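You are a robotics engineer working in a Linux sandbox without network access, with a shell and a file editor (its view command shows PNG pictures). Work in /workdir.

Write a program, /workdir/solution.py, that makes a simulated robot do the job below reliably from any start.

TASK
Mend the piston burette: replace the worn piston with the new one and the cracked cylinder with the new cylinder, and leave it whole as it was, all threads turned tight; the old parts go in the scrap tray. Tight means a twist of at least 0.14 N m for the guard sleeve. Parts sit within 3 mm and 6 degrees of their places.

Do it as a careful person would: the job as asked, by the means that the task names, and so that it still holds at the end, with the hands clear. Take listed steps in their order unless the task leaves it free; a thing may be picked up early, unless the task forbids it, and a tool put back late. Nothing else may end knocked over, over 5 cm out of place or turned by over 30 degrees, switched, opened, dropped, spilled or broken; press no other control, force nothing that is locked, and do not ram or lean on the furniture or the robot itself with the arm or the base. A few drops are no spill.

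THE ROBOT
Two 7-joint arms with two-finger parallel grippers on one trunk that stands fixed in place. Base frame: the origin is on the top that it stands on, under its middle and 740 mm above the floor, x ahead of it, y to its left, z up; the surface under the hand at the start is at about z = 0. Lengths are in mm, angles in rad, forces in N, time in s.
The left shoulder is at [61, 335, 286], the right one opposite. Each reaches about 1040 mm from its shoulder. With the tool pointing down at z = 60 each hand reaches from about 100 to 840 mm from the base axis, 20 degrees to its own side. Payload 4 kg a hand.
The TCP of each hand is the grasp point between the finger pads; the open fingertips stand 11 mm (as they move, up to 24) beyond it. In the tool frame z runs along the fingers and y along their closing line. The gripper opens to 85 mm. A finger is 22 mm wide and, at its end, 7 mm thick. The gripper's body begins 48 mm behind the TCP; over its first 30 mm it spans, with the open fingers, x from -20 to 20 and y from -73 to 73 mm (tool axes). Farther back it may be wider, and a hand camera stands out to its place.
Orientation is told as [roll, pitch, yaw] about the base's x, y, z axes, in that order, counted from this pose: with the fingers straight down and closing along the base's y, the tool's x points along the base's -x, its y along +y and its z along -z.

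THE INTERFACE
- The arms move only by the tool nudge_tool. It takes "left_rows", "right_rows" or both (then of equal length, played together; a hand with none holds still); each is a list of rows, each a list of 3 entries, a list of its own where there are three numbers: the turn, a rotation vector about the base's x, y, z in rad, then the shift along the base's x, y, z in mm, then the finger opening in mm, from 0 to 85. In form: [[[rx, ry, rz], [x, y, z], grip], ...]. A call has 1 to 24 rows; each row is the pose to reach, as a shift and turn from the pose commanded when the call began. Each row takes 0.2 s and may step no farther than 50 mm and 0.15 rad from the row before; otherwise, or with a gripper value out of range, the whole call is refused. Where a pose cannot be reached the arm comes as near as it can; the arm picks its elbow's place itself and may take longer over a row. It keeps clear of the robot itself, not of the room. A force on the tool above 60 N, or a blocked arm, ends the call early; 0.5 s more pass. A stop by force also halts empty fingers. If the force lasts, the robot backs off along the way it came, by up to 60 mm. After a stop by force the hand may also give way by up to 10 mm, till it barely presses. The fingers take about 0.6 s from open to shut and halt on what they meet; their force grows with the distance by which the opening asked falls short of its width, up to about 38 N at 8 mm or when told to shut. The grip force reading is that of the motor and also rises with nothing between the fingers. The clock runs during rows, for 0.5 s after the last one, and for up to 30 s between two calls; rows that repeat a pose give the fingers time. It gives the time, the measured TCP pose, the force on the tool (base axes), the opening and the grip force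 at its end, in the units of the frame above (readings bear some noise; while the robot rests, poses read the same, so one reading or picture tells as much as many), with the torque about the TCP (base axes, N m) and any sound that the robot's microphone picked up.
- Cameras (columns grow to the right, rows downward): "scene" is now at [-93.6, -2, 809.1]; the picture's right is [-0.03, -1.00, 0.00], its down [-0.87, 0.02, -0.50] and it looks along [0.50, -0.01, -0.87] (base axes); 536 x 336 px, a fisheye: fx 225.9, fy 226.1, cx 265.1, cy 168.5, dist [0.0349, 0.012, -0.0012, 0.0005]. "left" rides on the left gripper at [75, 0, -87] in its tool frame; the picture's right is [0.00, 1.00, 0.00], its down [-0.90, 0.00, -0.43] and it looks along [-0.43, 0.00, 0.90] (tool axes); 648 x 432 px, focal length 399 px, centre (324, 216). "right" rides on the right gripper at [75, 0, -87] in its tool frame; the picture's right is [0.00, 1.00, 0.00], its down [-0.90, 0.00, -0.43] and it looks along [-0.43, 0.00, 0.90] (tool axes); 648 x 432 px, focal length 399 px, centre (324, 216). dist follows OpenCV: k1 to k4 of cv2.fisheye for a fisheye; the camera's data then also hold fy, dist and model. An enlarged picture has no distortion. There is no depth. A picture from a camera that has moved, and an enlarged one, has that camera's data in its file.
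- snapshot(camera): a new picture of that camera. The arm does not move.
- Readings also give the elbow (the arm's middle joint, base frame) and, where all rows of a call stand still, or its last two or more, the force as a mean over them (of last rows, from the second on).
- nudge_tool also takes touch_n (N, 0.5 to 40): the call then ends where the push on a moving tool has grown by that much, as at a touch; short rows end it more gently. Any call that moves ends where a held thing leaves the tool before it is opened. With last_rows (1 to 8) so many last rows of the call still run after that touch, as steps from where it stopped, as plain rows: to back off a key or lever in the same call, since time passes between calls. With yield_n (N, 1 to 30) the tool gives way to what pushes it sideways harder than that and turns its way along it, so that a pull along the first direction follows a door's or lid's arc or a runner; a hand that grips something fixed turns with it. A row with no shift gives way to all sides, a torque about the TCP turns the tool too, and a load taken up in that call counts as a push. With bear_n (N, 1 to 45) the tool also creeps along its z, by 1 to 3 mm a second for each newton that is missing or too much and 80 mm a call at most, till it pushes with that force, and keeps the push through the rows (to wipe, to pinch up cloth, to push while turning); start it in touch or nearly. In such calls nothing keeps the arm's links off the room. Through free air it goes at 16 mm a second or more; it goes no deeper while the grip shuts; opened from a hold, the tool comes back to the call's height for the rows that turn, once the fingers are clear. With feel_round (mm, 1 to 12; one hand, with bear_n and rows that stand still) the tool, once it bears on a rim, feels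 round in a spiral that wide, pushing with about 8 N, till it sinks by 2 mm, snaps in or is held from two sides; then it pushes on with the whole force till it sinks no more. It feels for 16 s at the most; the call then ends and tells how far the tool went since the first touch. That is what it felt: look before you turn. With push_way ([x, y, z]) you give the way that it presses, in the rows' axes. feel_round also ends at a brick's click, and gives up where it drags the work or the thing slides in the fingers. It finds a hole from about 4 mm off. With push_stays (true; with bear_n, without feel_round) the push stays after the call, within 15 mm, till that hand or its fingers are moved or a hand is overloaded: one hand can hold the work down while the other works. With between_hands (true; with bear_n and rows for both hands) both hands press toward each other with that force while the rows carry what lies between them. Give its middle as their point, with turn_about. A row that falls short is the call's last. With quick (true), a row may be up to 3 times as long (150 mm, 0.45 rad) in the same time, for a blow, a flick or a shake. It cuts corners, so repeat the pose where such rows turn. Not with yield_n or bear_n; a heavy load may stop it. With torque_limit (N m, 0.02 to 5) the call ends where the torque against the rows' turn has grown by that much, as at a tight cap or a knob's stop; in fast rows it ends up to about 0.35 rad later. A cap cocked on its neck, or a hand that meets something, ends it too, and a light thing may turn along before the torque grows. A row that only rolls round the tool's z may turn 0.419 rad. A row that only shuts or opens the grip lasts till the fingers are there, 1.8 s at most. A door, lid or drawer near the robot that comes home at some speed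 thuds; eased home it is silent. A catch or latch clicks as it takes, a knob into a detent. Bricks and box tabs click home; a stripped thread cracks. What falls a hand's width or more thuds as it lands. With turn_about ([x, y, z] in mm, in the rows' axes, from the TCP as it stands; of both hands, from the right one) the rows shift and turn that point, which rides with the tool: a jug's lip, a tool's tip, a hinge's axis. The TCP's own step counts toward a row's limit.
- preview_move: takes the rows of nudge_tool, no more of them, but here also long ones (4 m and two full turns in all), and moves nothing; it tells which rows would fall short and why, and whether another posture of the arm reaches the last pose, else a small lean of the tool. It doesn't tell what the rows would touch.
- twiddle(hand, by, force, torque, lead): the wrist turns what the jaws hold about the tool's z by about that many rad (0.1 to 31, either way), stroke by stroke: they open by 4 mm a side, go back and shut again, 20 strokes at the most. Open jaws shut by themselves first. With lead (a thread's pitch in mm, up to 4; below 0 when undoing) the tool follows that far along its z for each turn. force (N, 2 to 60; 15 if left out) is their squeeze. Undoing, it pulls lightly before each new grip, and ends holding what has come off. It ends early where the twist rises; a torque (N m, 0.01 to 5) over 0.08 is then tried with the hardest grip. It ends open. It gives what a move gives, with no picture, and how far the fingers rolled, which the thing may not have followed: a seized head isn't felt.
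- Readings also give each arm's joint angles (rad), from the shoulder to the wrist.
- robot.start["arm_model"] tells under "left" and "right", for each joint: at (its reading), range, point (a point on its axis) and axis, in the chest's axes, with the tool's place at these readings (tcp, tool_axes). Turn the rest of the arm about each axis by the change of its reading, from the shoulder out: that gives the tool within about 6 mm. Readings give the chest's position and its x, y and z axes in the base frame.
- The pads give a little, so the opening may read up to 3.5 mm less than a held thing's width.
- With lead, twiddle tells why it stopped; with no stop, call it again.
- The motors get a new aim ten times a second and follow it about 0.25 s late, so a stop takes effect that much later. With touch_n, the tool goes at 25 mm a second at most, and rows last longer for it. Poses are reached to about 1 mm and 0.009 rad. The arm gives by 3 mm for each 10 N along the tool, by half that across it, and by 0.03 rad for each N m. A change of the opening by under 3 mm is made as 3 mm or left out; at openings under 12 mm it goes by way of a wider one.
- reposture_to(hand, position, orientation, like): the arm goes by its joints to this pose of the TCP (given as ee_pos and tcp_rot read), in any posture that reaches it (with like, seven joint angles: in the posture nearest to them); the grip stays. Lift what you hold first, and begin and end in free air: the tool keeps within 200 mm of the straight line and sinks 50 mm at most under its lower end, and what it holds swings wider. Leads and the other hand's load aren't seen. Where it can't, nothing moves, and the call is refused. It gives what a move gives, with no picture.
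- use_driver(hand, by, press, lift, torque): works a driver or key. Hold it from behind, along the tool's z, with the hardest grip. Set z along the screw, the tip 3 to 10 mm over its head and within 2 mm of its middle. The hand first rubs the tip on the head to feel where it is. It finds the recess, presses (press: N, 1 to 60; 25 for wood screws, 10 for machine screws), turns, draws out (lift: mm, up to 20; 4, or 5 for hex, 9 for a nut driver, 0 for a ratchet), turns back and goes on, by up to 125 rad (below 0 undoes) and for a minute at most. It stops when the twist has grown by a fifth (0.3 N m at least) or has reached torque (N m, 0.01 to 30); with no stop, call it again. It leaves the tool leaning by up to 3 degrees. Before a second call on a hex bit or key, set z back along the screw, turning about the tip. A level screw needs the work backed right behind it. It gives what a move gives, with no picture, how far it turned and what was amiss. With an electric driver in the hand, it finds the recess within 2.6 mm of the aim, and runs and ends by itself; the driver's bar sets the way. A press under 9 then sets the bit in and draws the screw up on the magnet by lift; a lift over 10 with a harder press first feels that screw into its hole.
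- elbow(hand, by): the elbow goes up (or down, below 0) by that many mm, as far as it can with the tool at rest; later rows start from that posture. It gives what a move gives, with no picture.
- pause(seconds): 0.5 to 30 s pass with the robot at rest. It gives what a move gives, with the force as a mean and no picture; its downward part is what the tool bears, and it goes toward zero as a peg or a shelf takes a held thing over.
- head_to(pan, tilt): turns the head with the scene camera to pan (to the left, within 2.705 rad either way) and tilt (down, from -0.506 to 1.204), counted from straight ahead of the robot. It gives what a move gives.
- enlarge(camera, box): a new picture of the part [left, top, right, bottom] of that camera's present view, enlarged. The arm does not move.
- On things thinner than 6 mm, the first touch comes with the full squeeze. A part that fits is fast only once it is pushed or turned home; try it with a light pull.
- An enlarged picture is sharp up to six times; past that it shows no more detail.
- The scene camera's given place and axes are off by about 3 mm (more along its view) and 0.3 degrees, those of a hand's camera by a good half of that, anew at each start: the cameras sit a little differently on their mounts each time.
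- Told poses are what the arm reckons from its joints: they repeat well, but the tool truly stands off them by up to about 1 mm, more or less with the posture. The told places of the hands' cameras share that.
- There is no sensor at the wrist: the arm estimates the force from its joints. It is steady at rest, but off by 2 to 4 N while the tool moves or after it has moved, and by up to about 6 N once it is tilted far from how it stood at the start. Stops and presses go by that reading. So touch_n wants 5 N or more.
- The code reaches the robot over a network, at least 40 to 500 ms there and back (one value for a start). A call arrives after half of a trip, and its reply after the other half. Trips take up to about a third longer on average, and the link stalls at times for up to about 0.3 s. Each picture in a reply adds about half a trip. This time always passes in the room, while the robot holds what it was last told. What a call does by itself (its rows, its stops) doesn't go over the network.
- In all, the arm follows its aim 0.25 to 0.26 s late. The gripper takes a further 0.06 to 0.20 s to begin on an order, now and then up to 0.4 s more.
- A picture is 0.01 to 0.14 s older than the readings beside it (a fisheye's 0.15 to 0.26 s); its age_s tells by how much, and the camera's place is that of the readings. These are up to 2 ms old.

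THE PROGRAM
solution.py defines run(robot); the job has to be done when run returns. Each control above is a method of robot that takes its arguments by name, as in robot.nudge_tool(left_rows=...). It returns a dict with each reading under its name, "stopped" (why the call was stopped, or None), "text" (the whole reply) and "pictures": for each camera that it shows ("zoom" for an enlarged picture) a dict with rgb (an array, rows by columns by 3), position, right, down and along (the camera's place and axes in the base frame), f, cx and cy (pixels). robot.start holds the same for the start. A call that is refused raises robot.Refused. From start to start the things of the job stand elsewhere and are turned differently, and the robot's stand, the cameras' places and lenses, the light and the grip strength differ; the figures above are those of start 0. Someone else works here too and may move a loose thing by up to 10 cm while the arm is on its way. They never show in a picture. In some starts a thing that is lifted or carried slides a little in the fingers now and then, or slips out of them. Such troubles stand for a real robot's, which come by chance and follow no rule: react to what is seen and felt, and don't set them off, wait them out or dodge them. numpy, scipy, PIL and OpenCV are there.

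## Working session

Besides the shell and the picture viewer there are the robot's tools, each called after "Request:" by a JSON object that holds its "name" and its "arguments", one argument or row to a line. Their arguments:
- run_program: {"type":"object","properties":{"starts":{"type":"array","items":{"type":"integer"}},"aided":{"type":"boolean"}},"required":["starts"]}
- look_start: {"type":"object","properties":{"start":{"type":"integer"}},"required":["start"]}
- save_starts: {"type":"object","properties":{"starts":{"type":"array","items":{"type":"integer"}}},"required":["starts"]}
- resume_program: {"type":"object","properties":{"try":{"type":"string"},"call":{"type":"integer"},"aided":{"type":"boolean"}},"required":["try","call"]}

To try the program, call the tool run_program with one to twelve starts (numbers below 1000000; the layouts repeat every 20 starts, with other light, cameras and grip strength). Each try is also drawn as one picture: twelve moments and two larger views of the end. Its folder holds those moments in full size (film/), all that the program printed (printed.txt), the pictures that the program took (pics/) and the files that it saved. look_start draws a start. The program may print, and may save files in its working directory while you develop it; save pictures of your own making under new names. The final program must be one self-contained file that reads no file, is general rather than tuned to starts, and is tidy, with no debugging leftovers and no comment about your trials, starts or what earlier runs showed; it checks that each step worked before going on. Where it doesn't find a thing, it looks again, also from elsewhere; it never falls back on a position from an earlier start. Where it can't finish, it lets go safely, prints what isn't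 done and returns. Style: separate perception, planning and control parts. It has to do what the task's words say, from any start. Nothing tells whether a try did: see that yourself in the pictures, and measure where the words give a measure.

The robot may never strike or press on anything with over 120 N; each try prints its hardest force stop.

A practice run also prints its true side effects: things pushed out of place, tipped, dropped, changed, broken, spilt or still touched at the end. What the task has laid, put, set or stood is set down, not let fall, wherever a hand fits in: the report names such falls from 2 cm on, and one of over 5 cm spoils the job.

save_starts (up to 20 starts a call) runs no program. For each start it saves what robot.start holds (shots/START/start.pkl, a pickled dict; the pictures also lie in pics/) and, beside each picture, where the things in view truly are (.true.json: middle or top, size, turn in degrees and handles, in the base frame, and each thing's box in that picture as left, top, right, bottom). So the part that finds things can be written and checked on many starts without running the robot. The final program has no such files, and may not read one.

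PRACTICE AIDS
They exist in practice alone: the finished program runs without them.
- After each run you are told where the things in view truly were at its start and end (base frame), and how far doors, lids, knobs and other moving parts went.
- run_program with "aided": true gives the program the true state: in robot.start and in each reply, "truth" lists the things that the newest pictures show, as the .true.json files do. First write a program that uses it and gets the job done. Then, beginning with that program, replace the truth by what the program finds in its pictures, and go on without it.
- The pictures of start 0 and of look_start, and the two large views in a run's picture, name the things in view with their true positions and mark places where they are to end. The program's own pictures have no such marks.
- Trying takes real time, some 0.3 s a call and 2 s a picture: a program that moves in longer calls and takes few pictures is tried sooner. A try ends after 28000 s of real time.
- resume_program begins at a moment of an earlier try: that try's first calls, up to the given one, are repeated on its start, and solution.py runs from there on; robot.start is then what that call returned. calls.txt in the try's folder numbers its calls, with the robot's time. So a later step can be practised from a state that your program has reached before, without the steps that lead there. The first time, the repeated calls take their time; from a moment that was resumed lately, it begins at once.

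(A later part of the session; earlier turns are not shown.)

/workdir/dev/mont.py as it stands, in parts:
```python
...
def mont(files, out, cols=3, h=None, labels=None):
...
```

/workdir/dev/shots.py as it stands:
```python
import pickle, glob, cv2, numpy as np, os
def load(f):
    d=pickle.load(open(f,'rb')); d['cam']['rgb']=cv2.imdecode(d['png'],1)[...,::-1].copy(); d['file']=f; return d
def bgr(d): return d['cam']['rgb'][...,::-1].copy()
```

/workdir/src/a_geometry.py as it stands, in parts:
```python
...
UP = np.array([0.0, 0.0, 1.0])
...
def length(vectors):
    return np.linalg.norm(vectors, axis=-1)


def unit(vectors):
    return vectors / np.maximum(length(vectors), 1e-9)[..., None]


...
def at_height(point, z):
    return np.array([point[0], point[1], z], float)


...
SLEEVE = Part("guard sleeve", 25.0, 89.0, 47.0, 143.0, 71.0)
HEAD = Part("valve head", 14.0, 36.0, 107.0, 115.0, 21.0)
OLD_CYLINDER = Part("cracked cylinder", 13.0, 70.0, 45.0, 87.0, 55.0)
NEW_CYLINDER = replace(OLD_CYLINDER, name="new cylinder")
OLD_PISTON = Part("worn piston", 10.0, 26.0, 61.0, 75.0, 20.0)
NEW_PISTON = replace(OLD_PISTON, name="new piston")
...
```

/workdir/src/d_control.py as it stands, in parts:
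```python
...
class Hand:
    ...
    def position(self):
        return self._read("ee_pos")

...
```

View /workdir/pics/m.png

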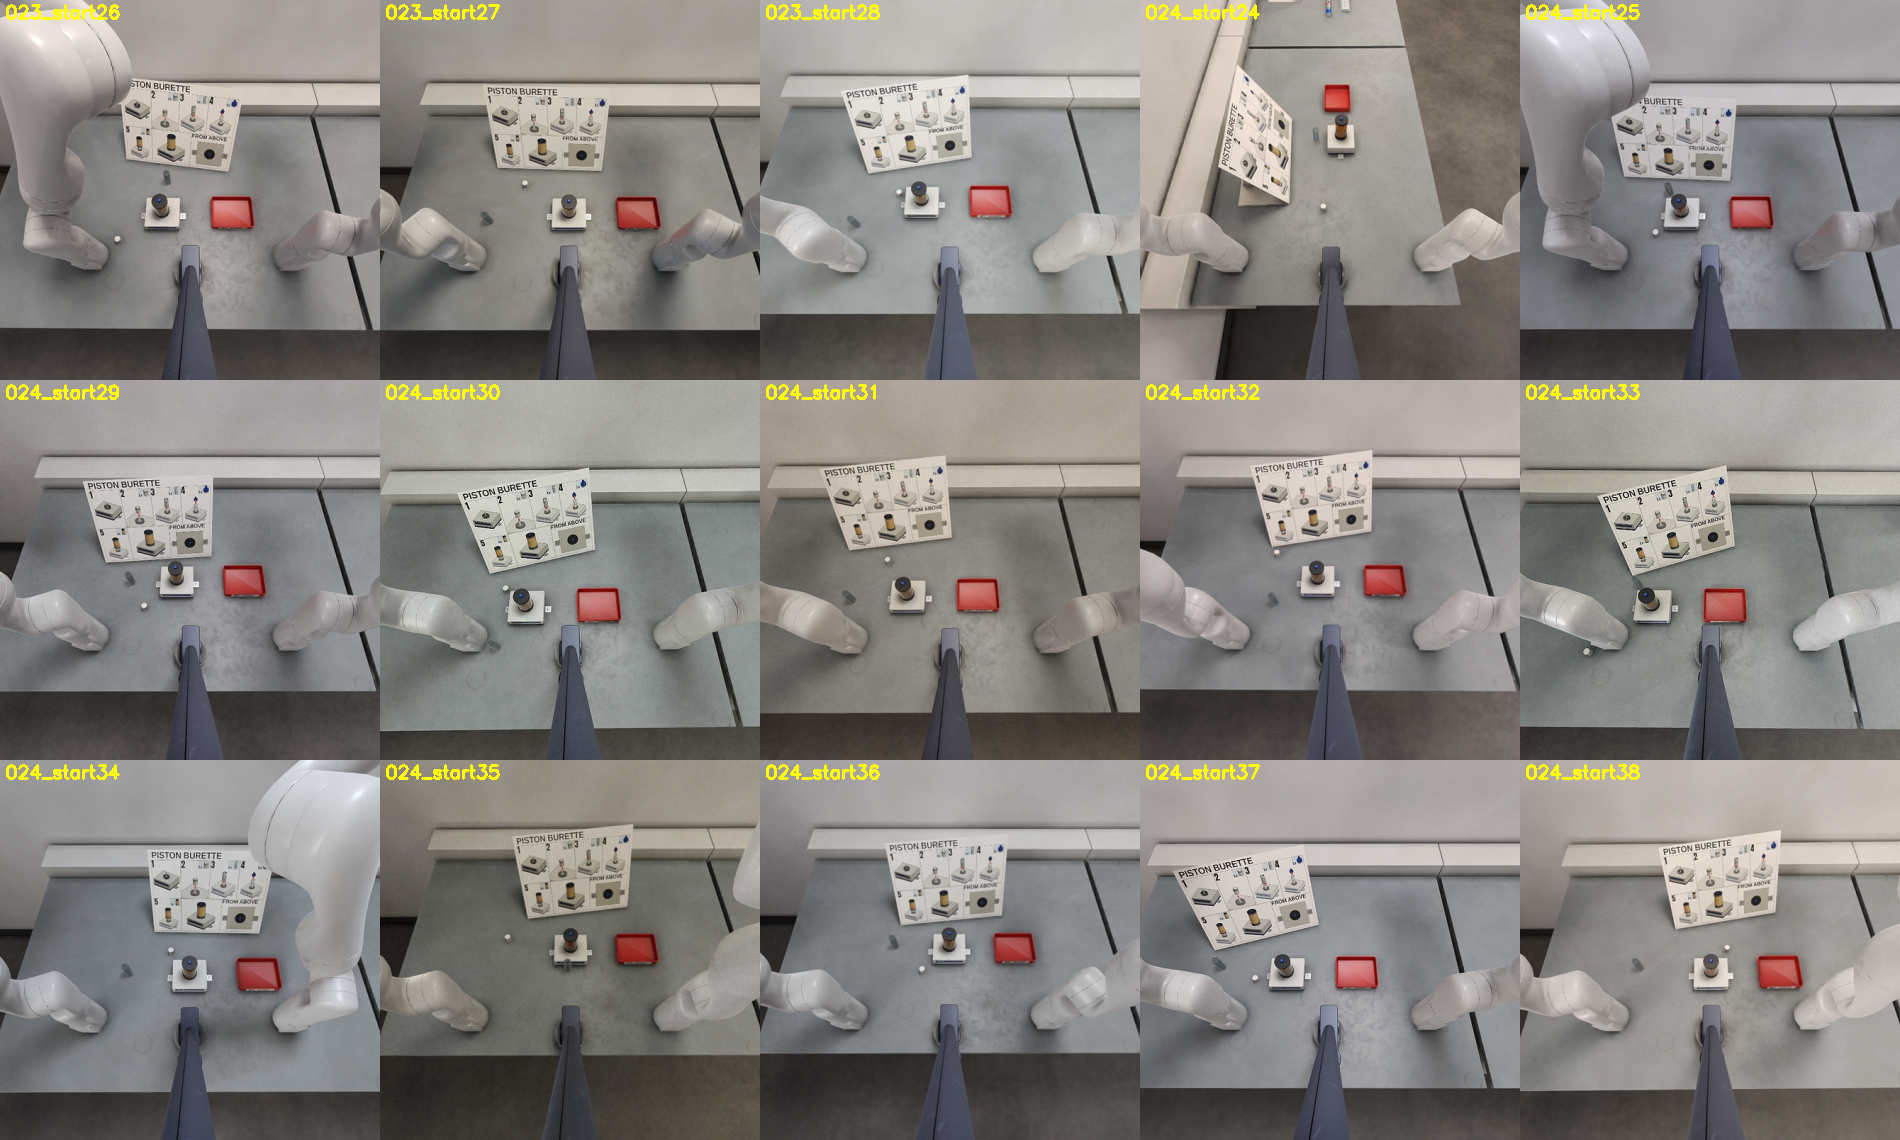

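```bash
cd /workdir; cat > dev/index.py <<'E'
import sys; sys.path.insert(0,'/workdir/dev')
from shots import *
def index(pat):
    out=[]
    for f in sorted(glob.glob(pat)):
        d=pickle.load(open(f,'rb')); t=d['tag']
        if isinstance(t,dict):
            tr=[x for x in (d['truth'] or []) if x['name']==t['part']]
            out.append(dict(f=f,kind=t['kind'],part=t['part'],reach=t['reach'],foot=t['foot'],axis=t['axis'],side=t['side'],truth=tr[0] if tr else None,run=f.split('/')[-2]))
    return out
if __name__=='__main__':
    I=index('/workdir/runs/02[234]_*/shot*.pkl'); pickle.dump(I,open('/workdir/dev/index.pkl','wb'))
    from collections import Counter
    for k,v in sorted(Counter((i['kind'],i['part'],i['reach'],i['truth'] is not None) for i in I).items()): print(k,v)
E
python3 dev/index.py
python3 - <<'E'
import sys; sys.path.insert(0,'/workdir/dev')
from shots import *; from mont import mont
I=pickle.load(open('/workdir/dev/index.pkl','rb'))
fs=[];labs=[]
for part in ['guard sleeve','valve head','cracked cylinder','new cylinder','worn piston','new piston']:
    for kind,reach,run in (('sight',12,'023_start21'),('grip',8,'023_start21'),('grip',8,'024_start31')):
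        c=[i for i in I if i['part']==part and i['kind']==kind and i['reach']==reach and i['run']==run]
        fs.append(bgr(load(c[0]['f']))); labs.append(kind+' '+part)
mont(fs[:9],'/workdir/pics/m.png',3,None,labs[:9]);mont(fs[9:],'/workdir/pics/m2.png',3,None,labs[9:])
E
```

```text
('grip', 'cracked cylinder', 8, True) 40
('grip', 'guard sleeve', 8, True) 70
('grip', 'new cylinder', 8, True) 48
('grip', 'new piston', 8, True) 73
('grip', 'valve head', 8, True) 104
('grip', 'worn piston', 8, True) 58
('sight', 'cracked cylinder', 12, True) 40
('sight', 'cracked cylinder', 110, True) 20
('sight', 'guard sleeve', 12, True) 87
('sight', 'guard sleeve', 110, True) 37
('sight', 'new cylinder', 12, True) 47
('sight', 'new cylinder', 110, True) 24
('sight', 'new piston', 12, True) 64
('sight', 'new piston', 110, True) 32
('sight', 'valve head', 12, True) 94
('sight', 'valve head', 110, True) 48
('sight', 'worn piston', 12, True) 58
('sight', 'worn piston', 110, True) 29
('view', 'guard sleeve', 15, True) 81
```

View /workdir/pics/m.png

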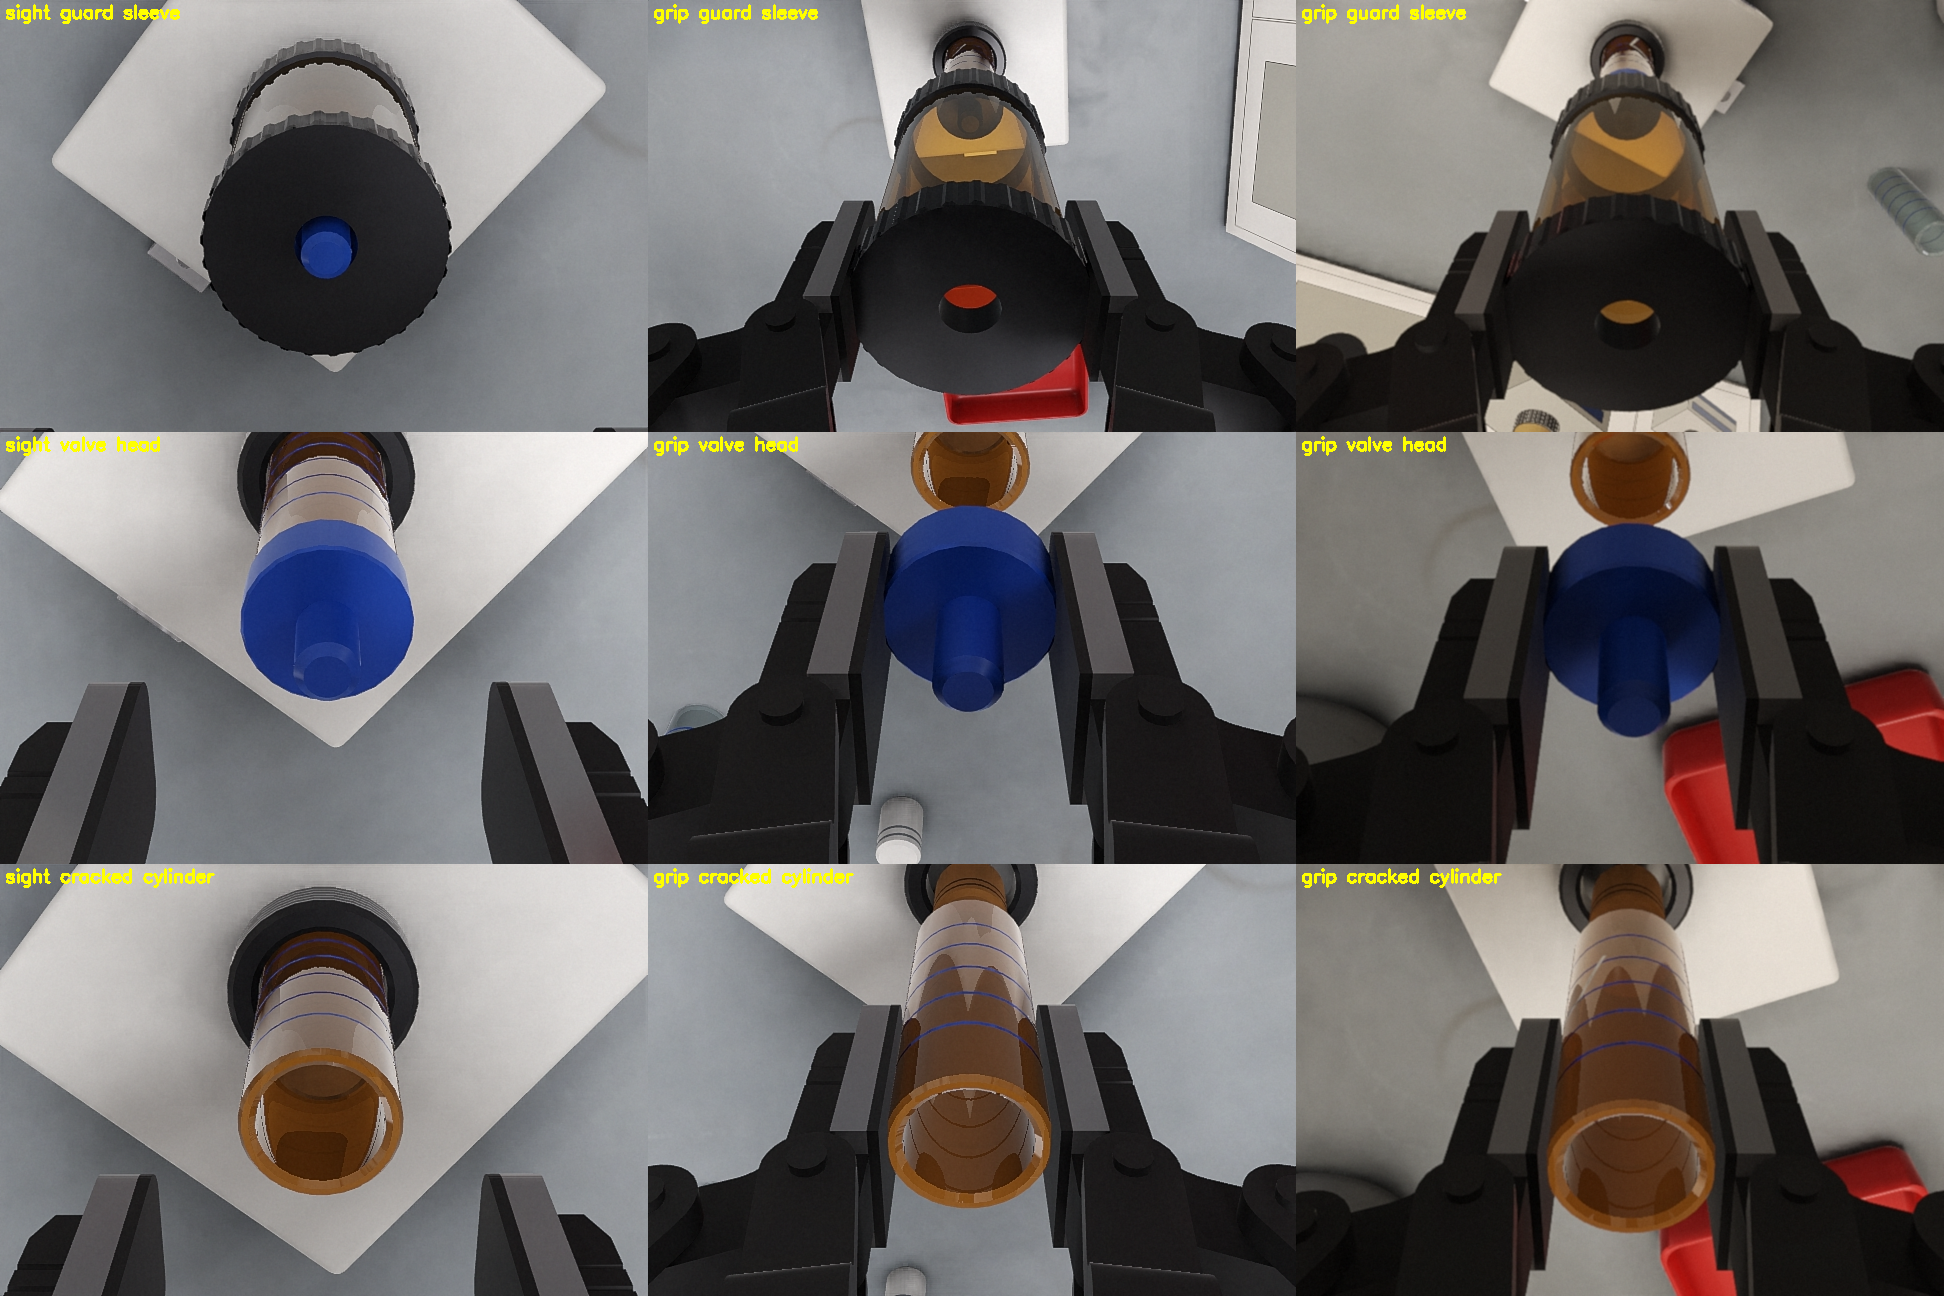

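View /workdir/pics/m2.png

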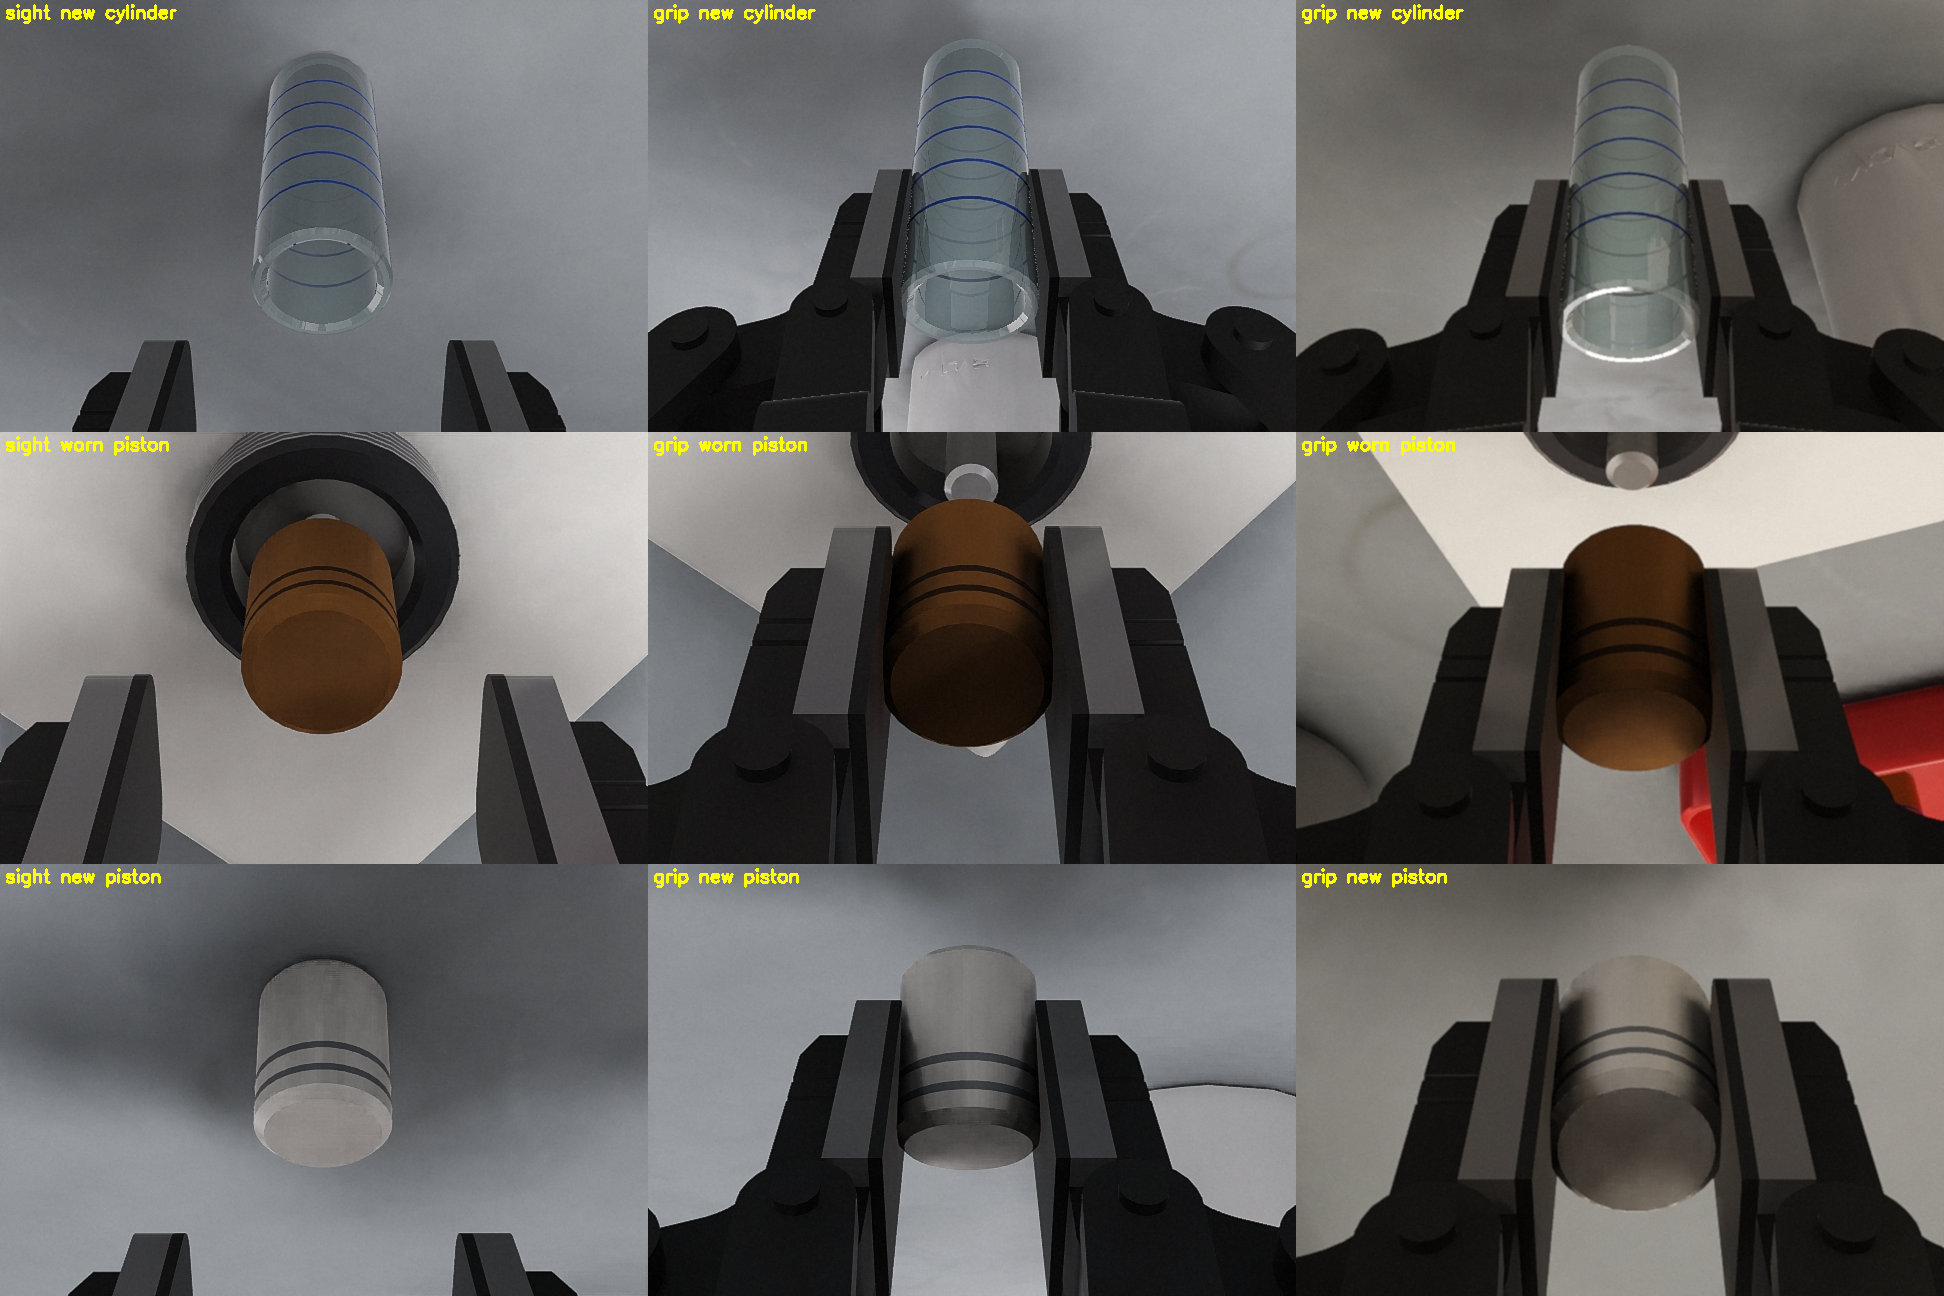

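```bash
cd /workdir; python3 - <<'E'
import sys,json; sys.path.insert(0,'/workdir/dev')
from shots import *; from mont import mont
L=json.load(open('dev/layouts.json'))
def proj(c,p):
    q=(np.array(p)-c['position'])@np.stack([c['right'],c['down'],c['along']],1); return q[:2]/q[2]*c['f']+[c['cx'],c['cy']]
fs=[];labs=[]
for name in ('new cylinder','new piston'):
  for s in range(20,40):
    r=glob.glob(f'runs/0[12][90]_start{s}')[0]
    best=None
    for k in range(10,19):
        d=load(f'{r}/shot{k:04d}.pkl'); uv=proj(d['cam'],L[str(s-20)][name]['p']); h,w=d['cam']['rgb'].shape[:2]
        m=min(uv[0],uv[1],w-uv[0],h-uv[1])
        if best is None or m>best[0]: best=(m,d,uv)
    m,d,uv=best
    if s==20: print(d['kw'],d['cam']['f'],d['cam']['rgb'].shape)
    fs.append(cv2.resize(cv2.getRectSubPix(bgr(d),(96,96),tuple(uv)),None,fx=2,fy=2,interpolation=cv2.INTER_CUBIC)); labs.append(str(s))
mont(fs,'pics/m.png',10,None,labs)
E
```

```text
{'camera': 'scene', 'box': [120, 130, 215, 225]} 1023.5 (536, 536, 3)
{'camera': 'scene', 'box': [270, 130, 365, 225]} 1171.3 (536, 536, 3)
```

View /workdir/pics/m.png

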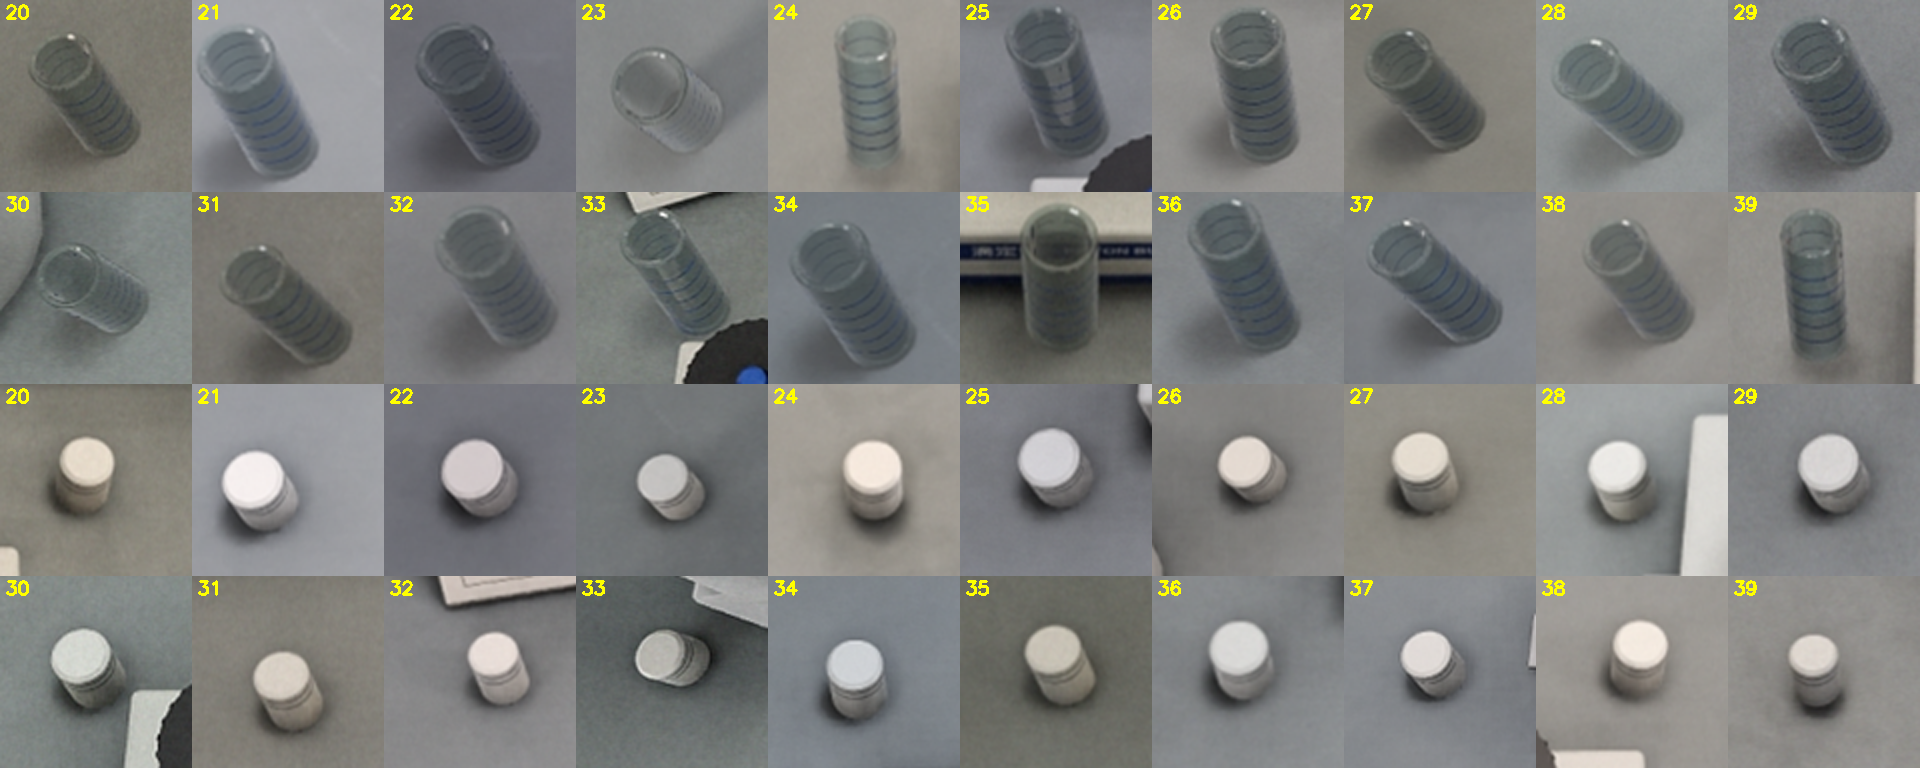

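```bash
cd /workdir; nproc; free -g | head -2; cat > dev/p1.py <<'E'
import sys; sys.path.insert(0,'/workdir/dev')
from shots import *
exec(open('/workdir/src/a_geometry.py').read())
from scipy.optimize import minimize
PARTS={p.name:p for p in (SLEEVE,HEAD,OLD_CYLINDER,NEW_CYLINDER,OLD_PISTON,NEW_PISTON)}
class Picture:
    def __init__(s,d):
        s.log=np.log(d['rgb'].astype(np.float32)+25)
        s.position=np.array(d['position'],float); s.axes=np.stack([d['right'],d['down'],d['along']],1)
        s.f=d['f']; s.c=np.array([d['cx'],d['cy']])
        sm=cv2.GaussianBlur(s.log,(0,0),1.0)
        z=((cv2.Sobel(sm,cv2.CV_32F,1,0)+1j*cv2.Sobel(sm,cv2.CV_32F,0,1))**2).sum(-1)
        s.z=z; s.eps=4*np.median(np.abs(z)); s.cache={}
    def project(s,p):
        q=(p-s.position)@s.axes; return q[...,:2]/q[...,2:]*s.f+s.c
    def field(s,blur,power=0.85):
        k=(round(blur,1),power)
        if k not in s.cache:
            n=s.z/(np.abs(s.z)+s.eps)**power/ (s.eps*30)**(1-power)
            s.cache[k]=cv2.GaussianBlur(np.dstack([n.real,n.imag]).astype(np.float32),(0,0),max(blur,0.5))
        return s.cache[k]
def model(rings,walls,n=40):
    rows=[]
    for r,h,cap in rings:
        for a in (np.arange(n)+.5)*2*np.pi/n: rows.append((r,h,a,cap,0))
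    for r,a,b in walls:
        for h in np.linspace(a,b,int((b-a)/2.5)+2)[1:-1]:
            for sgn in(-1,1): rows.append((r,h,0,0,sgn))
    return np.array(rows)
def contour(pic,M,foot,axis,discs=()):
    r,h,ang,cap,side=M.T
    f=(np.atleast_2d(foot)-pic.position)@pic.axes; a=np.broadcast_to(axis@pic.axes,f.shape)
    zeta=-(f*a).sum(-1,keepdims=True); e1=-f-zeta*a; rho=length(e1)[:,None]; e1=e1/rho
    fr=np.stack([e1,np.cross(a,e1),a],1)
    ang=ang+side*np.arccos(np.minimum(r/rho,1))
    c,s=np.cos(ang),np.sin(ang)
    p=f[:,None]+np.stack([r*c,r*s,h+0*c],-1)@fr
    w=np.abs(side)
    t=np.stack([-s*(1-w),c*(1-w),w+0*c],-1)@fr
    vis=(rho*c>r-0.01)|(cap*(zeta-h)>0)
    for R,H in discs:
        k=(H-h)/(zeta-h)
        vis&=~((k>0.001)&(k<1)&(np.hypot(r*c+k*(rho-r*c),r*s*(1-k))<R-0.3))
    xy=p[...,:2]/p[...,2:]
    d=t[...,:2]-xy*t[...,2:]; d=unit(d)
    return xy*pic.f+pic.c,np.stack([d[...,1]**2-d[...,0]**2,-2*d[...,0]*d[...,1]],-1),vis
def score(pic,M,foot,axis,blur,discs=(),each=False):
    uv,dd,vis=contour(pic,M,foot,axis,discs)
    v=cv2.remap(pic.field(blur),uv.astype(np.float32),None,cv2.INTER_LINEAR)
    v=(v*dd).sum(-1)*vis
    return v if each else v.sum(-1)/vis.sum(-1)
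PROF={
 'piston':dict(rings=[(10,0,-1),(10,17.5,0),(10,18.5,0),(10,20.5,0),(10,21.5,0),(10,24.5,1),(8.5,26,1)],walls=[(10,0,24.5)],discs=[(10,24.5)]),
 'cylinder':dict(rings=[(13,0,-1)]+[(13,h,0) for h in (15,25,35,45,55)]+[(13,69.5,1),(10.2,69,1)],walls=[(13,0,70)],discs=[]),
 'head':dict(rings=[(10,0,-1),(14,8,-1),(14,20,1),(5,20,0),(5,35,1),(4,36,1)],walls=[(14,8,20),(5,20,35),(10,0,8)],discs=[(14,8),(14,20),(5,35)]),
 'sleeve':dict(rings=[(24.5,0,-1),(24.5,12,0),(23,12,0),(24.5,77,0),(24.5,89,1),(6.5,89,1)],walls=[(23,12,77),(24.5,77,89),(24.5,0,12)],discs=[(24.5,77),(24.5,89)]),
}
def prof(name): return PROF[name.split()[-1]]
def fit(pic,P,foot,axis=UP,H=30,reach=3):
    M=model(P['rings'],P['walls']); px=pic.f/length(foot+H*axis-pic.position)
    ray=unit(foot+H*axis-pic.position); e1=unit(np.cross(ray,UP)); e2=np.cross(ray,e1); B=np.stack([e1,e2,4*ray])
    g=np.arange(-reach,reach+.1,0.5); G=np.stack(np.meshgrid(g,g,[-.5,0,.5]),-1).reshape(-1,3)
    x=G[score(pic,M,foot+G@B,axis,0.4*px,P['discs']).argmax()]
    for blur in (0.3,0.15):
        r=minimize(lambda x:-score(pic,M,foot+x@B,axis,blur*px,P['discs'])[0],x,method='Nelder-Mead',options=dict(initial_simplex=x+np.vstack([np.zeros(3),np.eye(3)*blur]),xatol=.01,fatol=1e-4))
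        x=r.x
    return foot+x@B,-r.fun
def draw(d,pic,P,foot,axis=UP):
    im=bgr(d); uv,_,vis=contour(pic,model(P['rings'],P['walls']),foot,axis,P['discs'])
    for p in uv[0][vis[0]]: cv2.circle(im,tuple((p*16).round().astype(int)),12,(0,255,0),-1,cv2.LINE_AA,4)
    return im
I=pickle.load(open('/workdir/dev/index.pkl','rb'))
def tfoot(i): return at_height(i['truth']['centre'],i['truth']['foot_top_z'][0])
if __name__=='__main__':
    from mont import mont
    fs=[];labs=[]
    for part in ['guard sleeve','valve head','new cylinder','new piston']:
        for kind,reach,run in (('sight',12,'023_start21'),('grip',8,'023_start21')):
            i=[i for i in I if i['part']==part and i['kind']==kind and i['reach']==reach and i['run']==run][0]
            d=load(i['f']); pic=Picture(d['cam']); P=prof(part)
            f,s=fit(pic,P,tfoot(i),H=PARTS[part].pinch); print(part,kind,(f-tfoot(i)).round(2),s)
            fs.append(draw(d,pic,P,f)[:,124:524]); labs.append(kind)
    mont(fs,'/workdir/pics/m.png',4,520,labs)
E
python3 dev/p1.py
```

```text
2
               total        used        free      shared  buff/cache   available
Mem:               3           0           3           0           0           3
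guard sleeve sight [ 0.22 -1.68  0.5 ] 1.0463587156448522
guard sleeve grip [-0.06  0.46 -0.74] 0.9136525539162904
valve head sight [-0.97 -0.73 -4.35] 0.822133157087656
valve head grip [-1.67  0.28 -4.7 ] 0.7504757009623755
new cylinder sight [-0.75 -0.4  -2.91] 0.9077139917951242
new cylinder grip [-0.77 -0.65 -2.82] 0.7622275459561568
new piston sight [-0.72  1.01 -2.41] 0.8079738731091445
new piston grip [-1.23  3.16 -3.04] 0.6446144508502726
```

View /workdir/pics/m.png

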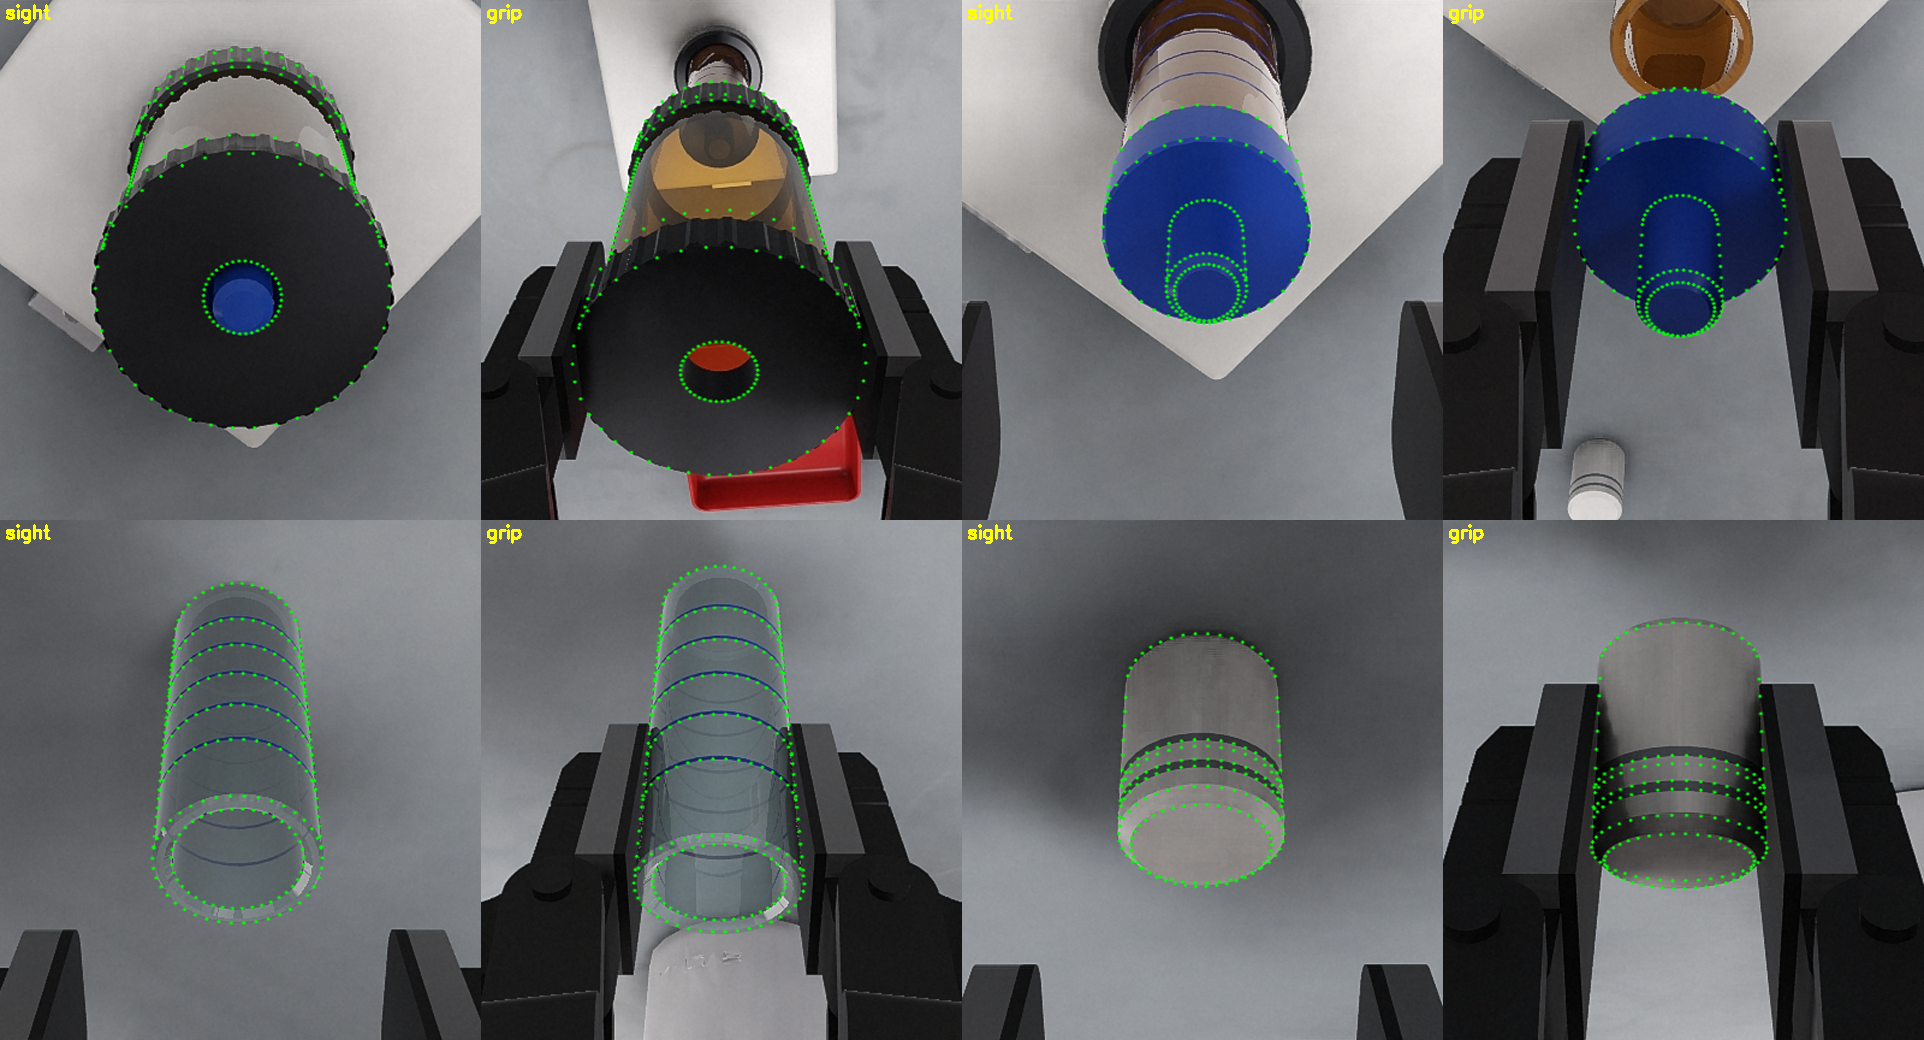

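```bash
cd /workdir; cat > dev/p2.py <<'E'
from p1 import *
import copy
PROF['piston']['rings']=[(10,0,-1),(10,16.4,0),(10,17.6,0),(10,20.4,0),(10,21.6,0),(10,24.5,1),(8.5,26,1)]
PROF['cylinder']['rings']=[(13,0.5,-1)]+[(13,h,0) for h in (14.5,24.5,34.5,44.5,54.5)]+[(13,69.5,1),(10.4,69,1)]
PROF['sleeve']['rings']=[(24.5,0,-1),(24.5,12,0),(24.5,79,0),(24.5,89,1),(6.2,89,1),(6.2,85,1)]
PROF['sleeve']['discs']=[(24.5,79)]
rng=np.random.default_rng(0)
for key in sys.argv[1:]:
    P=PROF[key]
    C=[i for i in I if i['part'].endswith(key) and i['reach']<50 and i['truth']['tilt']==0]
    C=[C[k] for k in rng.permutation(len(C))[:60]]
    pics=[]
    for i in C:
        pic=Picture(load(i['f'])['cam']); pic.log=None; pics.append(pic)
    H=PARTS[C[0]['part']].pinch; Ht=PARTS[C[0]['part']].height
    for it in range(3):
        F=[];S=[]
        for i,pic in zip(C,pics):
            f,s=fit(pic,P,tfoot(i),H=H); F.append(f);S.append(s); pic.cache={}
        E=np.array([f-tfoot(i) for f,i in zip(F,C)])
        ratio=np.median([ (pic.position[2]-tfoot(i)[2]-Ht)/(pic.position[2]-f[2]-Ht) for f,i,pic in zip(F,C,pics)])
        print(key,'z err',np.median(E[:,2]).round(2),E[:,2].std().round(2),'ratio',ratio.round(4),'score',np.mean(S).round(3))
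        new=[]
        for r,h,cap in P['rings']:
            dr,dh=np.meshgrid(np.arange(-.5,.51,.05),np.arange(-1.2,1.21,.1))
            M=np.vstack([model([(r+a,h+b,cap)],[]) for a,b in zip(dr.ravel(),dh.ravel())])
            tot=0
            for f,pic in zip(F,pics):
                px=pic.f/length(f+H*UP-pic.position)
                uv,dd,_=contour(pic,M,f,UP); vis=contour(pic,model([(r,h,cap)],[]),f,UP,P['discs'])[2]
                v=(cv2.remap(pic.field(0.1*px),uv.astype(np.float32),None,cv2.INTER_LINEAR)*dd).sum(-1).reshape(-1,40)
                tot=tot+(v*vis).sum(-1)/max(vis.sum(),1)
            k=tot.argmax(); new.append((r+dr.ravel()[k],h+dh.ravel()[k],cap,tot[k]/len(C)))
        neww=[]
        for r,a,b in P['walls']:
            rs=r+np.arange(-.8,.81,.05)
            tot=[np.mean([np.nan_to_num(score(pic,model([],[(x,a,b)]),f,UP,0.1*pic.f/length(f+H*UP-pic.position))[0]) for f,pic in zip(F,pics)]) for x in rs]
            neww.append((rs[np.argmax(tot)],a,b,max(tot)))
        P['rings']=[(r*ratio,Ht+(h-Ht)*ratio,c) for r,h,c,_ in new]; P['walls']=[(r*ratio,a,b) for r,a,b,_ in neww]
    print('  rings',[(round(r*ratio,2),round(Ht+(h-Ht)*ratio,2),c,round(s,2)) for r,h,c,s in new]); print('  walls',[(round(r*ratio,2),a,b,round(s,2)) for r,a,b,s in neww])
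E
cd dev; (python3 p2.py piston head > /tmp/a.txt 2>&1 &  python3 p2.py cylinder sleeve > /tmp/b.txt 2>&1; wait); cat /tmp/a.txt /tmp/b.txt | sed 's/np.float64//g' | grep -v -i warn
```

```text
piston z err -0.05 1.82 ratio 0.9996 score 0.834
piston z err -0.03 1.81 ratio 0.9997 score 0.875
piston z err -0.01 1.81 ratio 0.9998 score 0.878
  rings [((9.84), (0.02), -1, (0.99)), ((10.04), (17.71), 0, (1.06)), ((10.04), (17.71), 0, (1.06)), ((10.09), (21.8), 0, (1.06)), ((10.09), (21.8), 0, (1.06)), ((10.09), (24.4), 1, (0.77)), ((8.59), (25.9), 1, (0.85))]
  walls [((9.99), 0, 24.5, (1.2))]
head z err -0.77 1.96 ratio 0.9937 score 0.784
head z err -0.42 1.91 ratio 0.9962 score 0.941
head z err -0.09 1.9 ratio 0.9994 score 0.942
  rings [((11.39), (3.47), -1, (0.62)), ((13.95), (8.3), -1, (1.27)), ((13.7), (20.37), 1, (1.06)), ((5.0), (20.67), 0, (0.73)), ((5.05), (34.91), 1, (1.02)), ((3.51), (36.59), 1, (0.84))]
  walls [((14.0), 8, 20, (1.19)), ((5.0), 20, 35, (1.05)), ((12.28), 0, 8, (0.62))]
cylinder z err -0.54 2.05 ratio 0.9947 score 0.848
cylinder z err 0.06 1.91 ratio 1.0006 score 0.868
cylinder z err 0.41 1.84 ratio 1.0037 score 0.873
  rings [((12.99), (1.28), -1, (0.66)), ((13.14), (14.46), 0, (0.94)), ((13.14), (24.65), 0, (0.97)), ((13.19), (34.84), 0, (1.02)), ((13.09), (44.63), 0, (1.02)), ((13.09), (54.72), 0, (0.98)), ((12.99), (69.3), 1, (0.92)), ((10.24), (69.3), 1, (0.9))]
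  walls [((12.94), 0, 70, (0.87))]
sleeve z err 2.83 2.51 ratio 1.0225 score 0.795
sleeve z err 0.68 1.96 ratio 1.0049 score 0.965
sleeve z err 0.09 1.96 ratio 1.0007 score 0.999
  rings [((25.8), (-1.07), -1, (0.92)), ((25.03), (13.47), 0, (0.97)), ((25.6), (80.05), 0, (1.04)), ((25.14), (88.9), 1, (1.0)), ((6.58), (88.69), 1, (1.17)), ((6.56), (88.53), 1, (1.16))]
  walls [((23.65), 12, 77, (0.96)), ((25.81), 77, 89, (1.46)), ((25.96), 0, 12, (1.32))]
```

```bash
cd /workdir; cat > dev/p3.py <<'E'
from p1 import *
PROF['piston'].update(rings=[(10,0.3,-1),(10.05,16.5,0),(10.05,17.7,0),(10.05,20.6,0),(10.05,21.8,0),(10,24.5,1),(8.5,26,1)])
PROF['cylinder'].update(rings=[(13,1.2,-1)]+[(13.1,h,0) for h in (14.7,24.7,34.7,44.7,54.7)]+[(13,69.3,1),(10.25,69.3,1)])
PROF['head'].update(rings=[(14,8,-1),(13.7,20,1),(5,20.2,0),(5,34.5,1),(3.5,36,1)],walls=[(14,8,20),(5,20,35)])
PROF['sleeve'].update(rings=[(25.8,-1,-1),(25,13.4,0),(25.6,80,0),(25.1,89,1),(6.55,89,1)],walls=[(23.6,12,77),(25.8,80,89),(25.8,0,12)],discs=[(25,80)])
if __name__=='__main__':
  rng=np.random.default_rng(0)
  for key in sys.argv[1:]:
    P=PROF[key]
    C=[i for i in I if i['part'].endswith(key) and i['reach']<50 and i['truth']['tilt']==0]
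    C=[C[k] for k in rng.permutation(len(C))[:40]]
    p=PARTS[C[0]['part']]; H=p.pinch
    rs=np.arange(2,p.radius+2.5,0.1); hs=np.arange(-3,p.height+3,0.2)
    tot=np.zeros((2,len(hs),len(rs)))
    for i in C:
        pic=Picture(load(i['f'])['cam']); f,s=fit(pic,P,tfoot(i),H=H)
        fld=pic.field(0.5)
        for j,h in enumerate(hs):
            M=np.zeros((len(rs),24,5)); M[...,0]=rs[:,None]; M[...,1]=h; M[...,2]=(np.arange(24)+.5)*np.pi/12
            uv,dd,_=contour(pic,M.reshape(-1,5),f,UP)
            v=(cv2.remap(fld,uv.astype(np.float32),None,cv2.INTER_LINEAR)*dd).sum(-1).reshape(-1,24)
            tot[0,j]+=v[:,np.r_[0:6,18:24]].mean(1); tot[1,j]+=v.mean(1)
    np.savez(f'/tmp/prof_{key}.npz',tot=tot/len(C),rs=rs,hs=hs)
E
cd dev; (python3 p3.py piston head sleeve > /tmp/a.txt 2>&1 &  python3 p3.py cylinder > /tmp/b.txt 2>&1; wait); cat /tmp/a.txt /tmp/b.txt; python3 - <<'E'
import numpy as np, cv2
ims=[]
for key in ('piston','head','cylinder','sleeve'):
    d=np.load(f'/tmp/prof_{key}.npz'); rs,hs=d['rs'],d['hs']
    for t in d['tot'][:1 if key=='sleeve' else 2]:
        sc=1000/(hs[-1]-hs[0]) if key in('cylinder','sleeve') else 20
        sx=14
        im=cv2.applyColorMap((np.clip(t/t.max(),0,1)**2*255).astype(np.uint8)[::-1],cv2.COLORMAP_INFERNO)
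        im=cv2.resize(im,(int((rs[-1]-rs[0]+.1)*sx),int((hs[-1]-hs[0]+.2)*sc)))
        for h in range(0,int(hs[-1]),2 if sc>15 else 5): y=int((hs[-1]+.1-h)*sc); cv2.line(im,(0,y),(8,y),(255,255,255)); cv2.putText(im,str(h),(8,y+4),0,.4,(255,255,255))
        for r in range(4,int(rs[-1])+1,2): x=int((r-rs[0]+.05)*sx); cv2.line(im,(x,0),(x,8),(255,255,255)); cv2.putText(im,str(r),(x-6,20),0,.4,(255,255,255))
        ims.append(np.pad(im,((0,1010-im.shape[0]),(0,6),(0,0))))
cv2.imwrite('/workdir/pics/m.png',np.hstack(ims))
E
```

```text
(no output)
```

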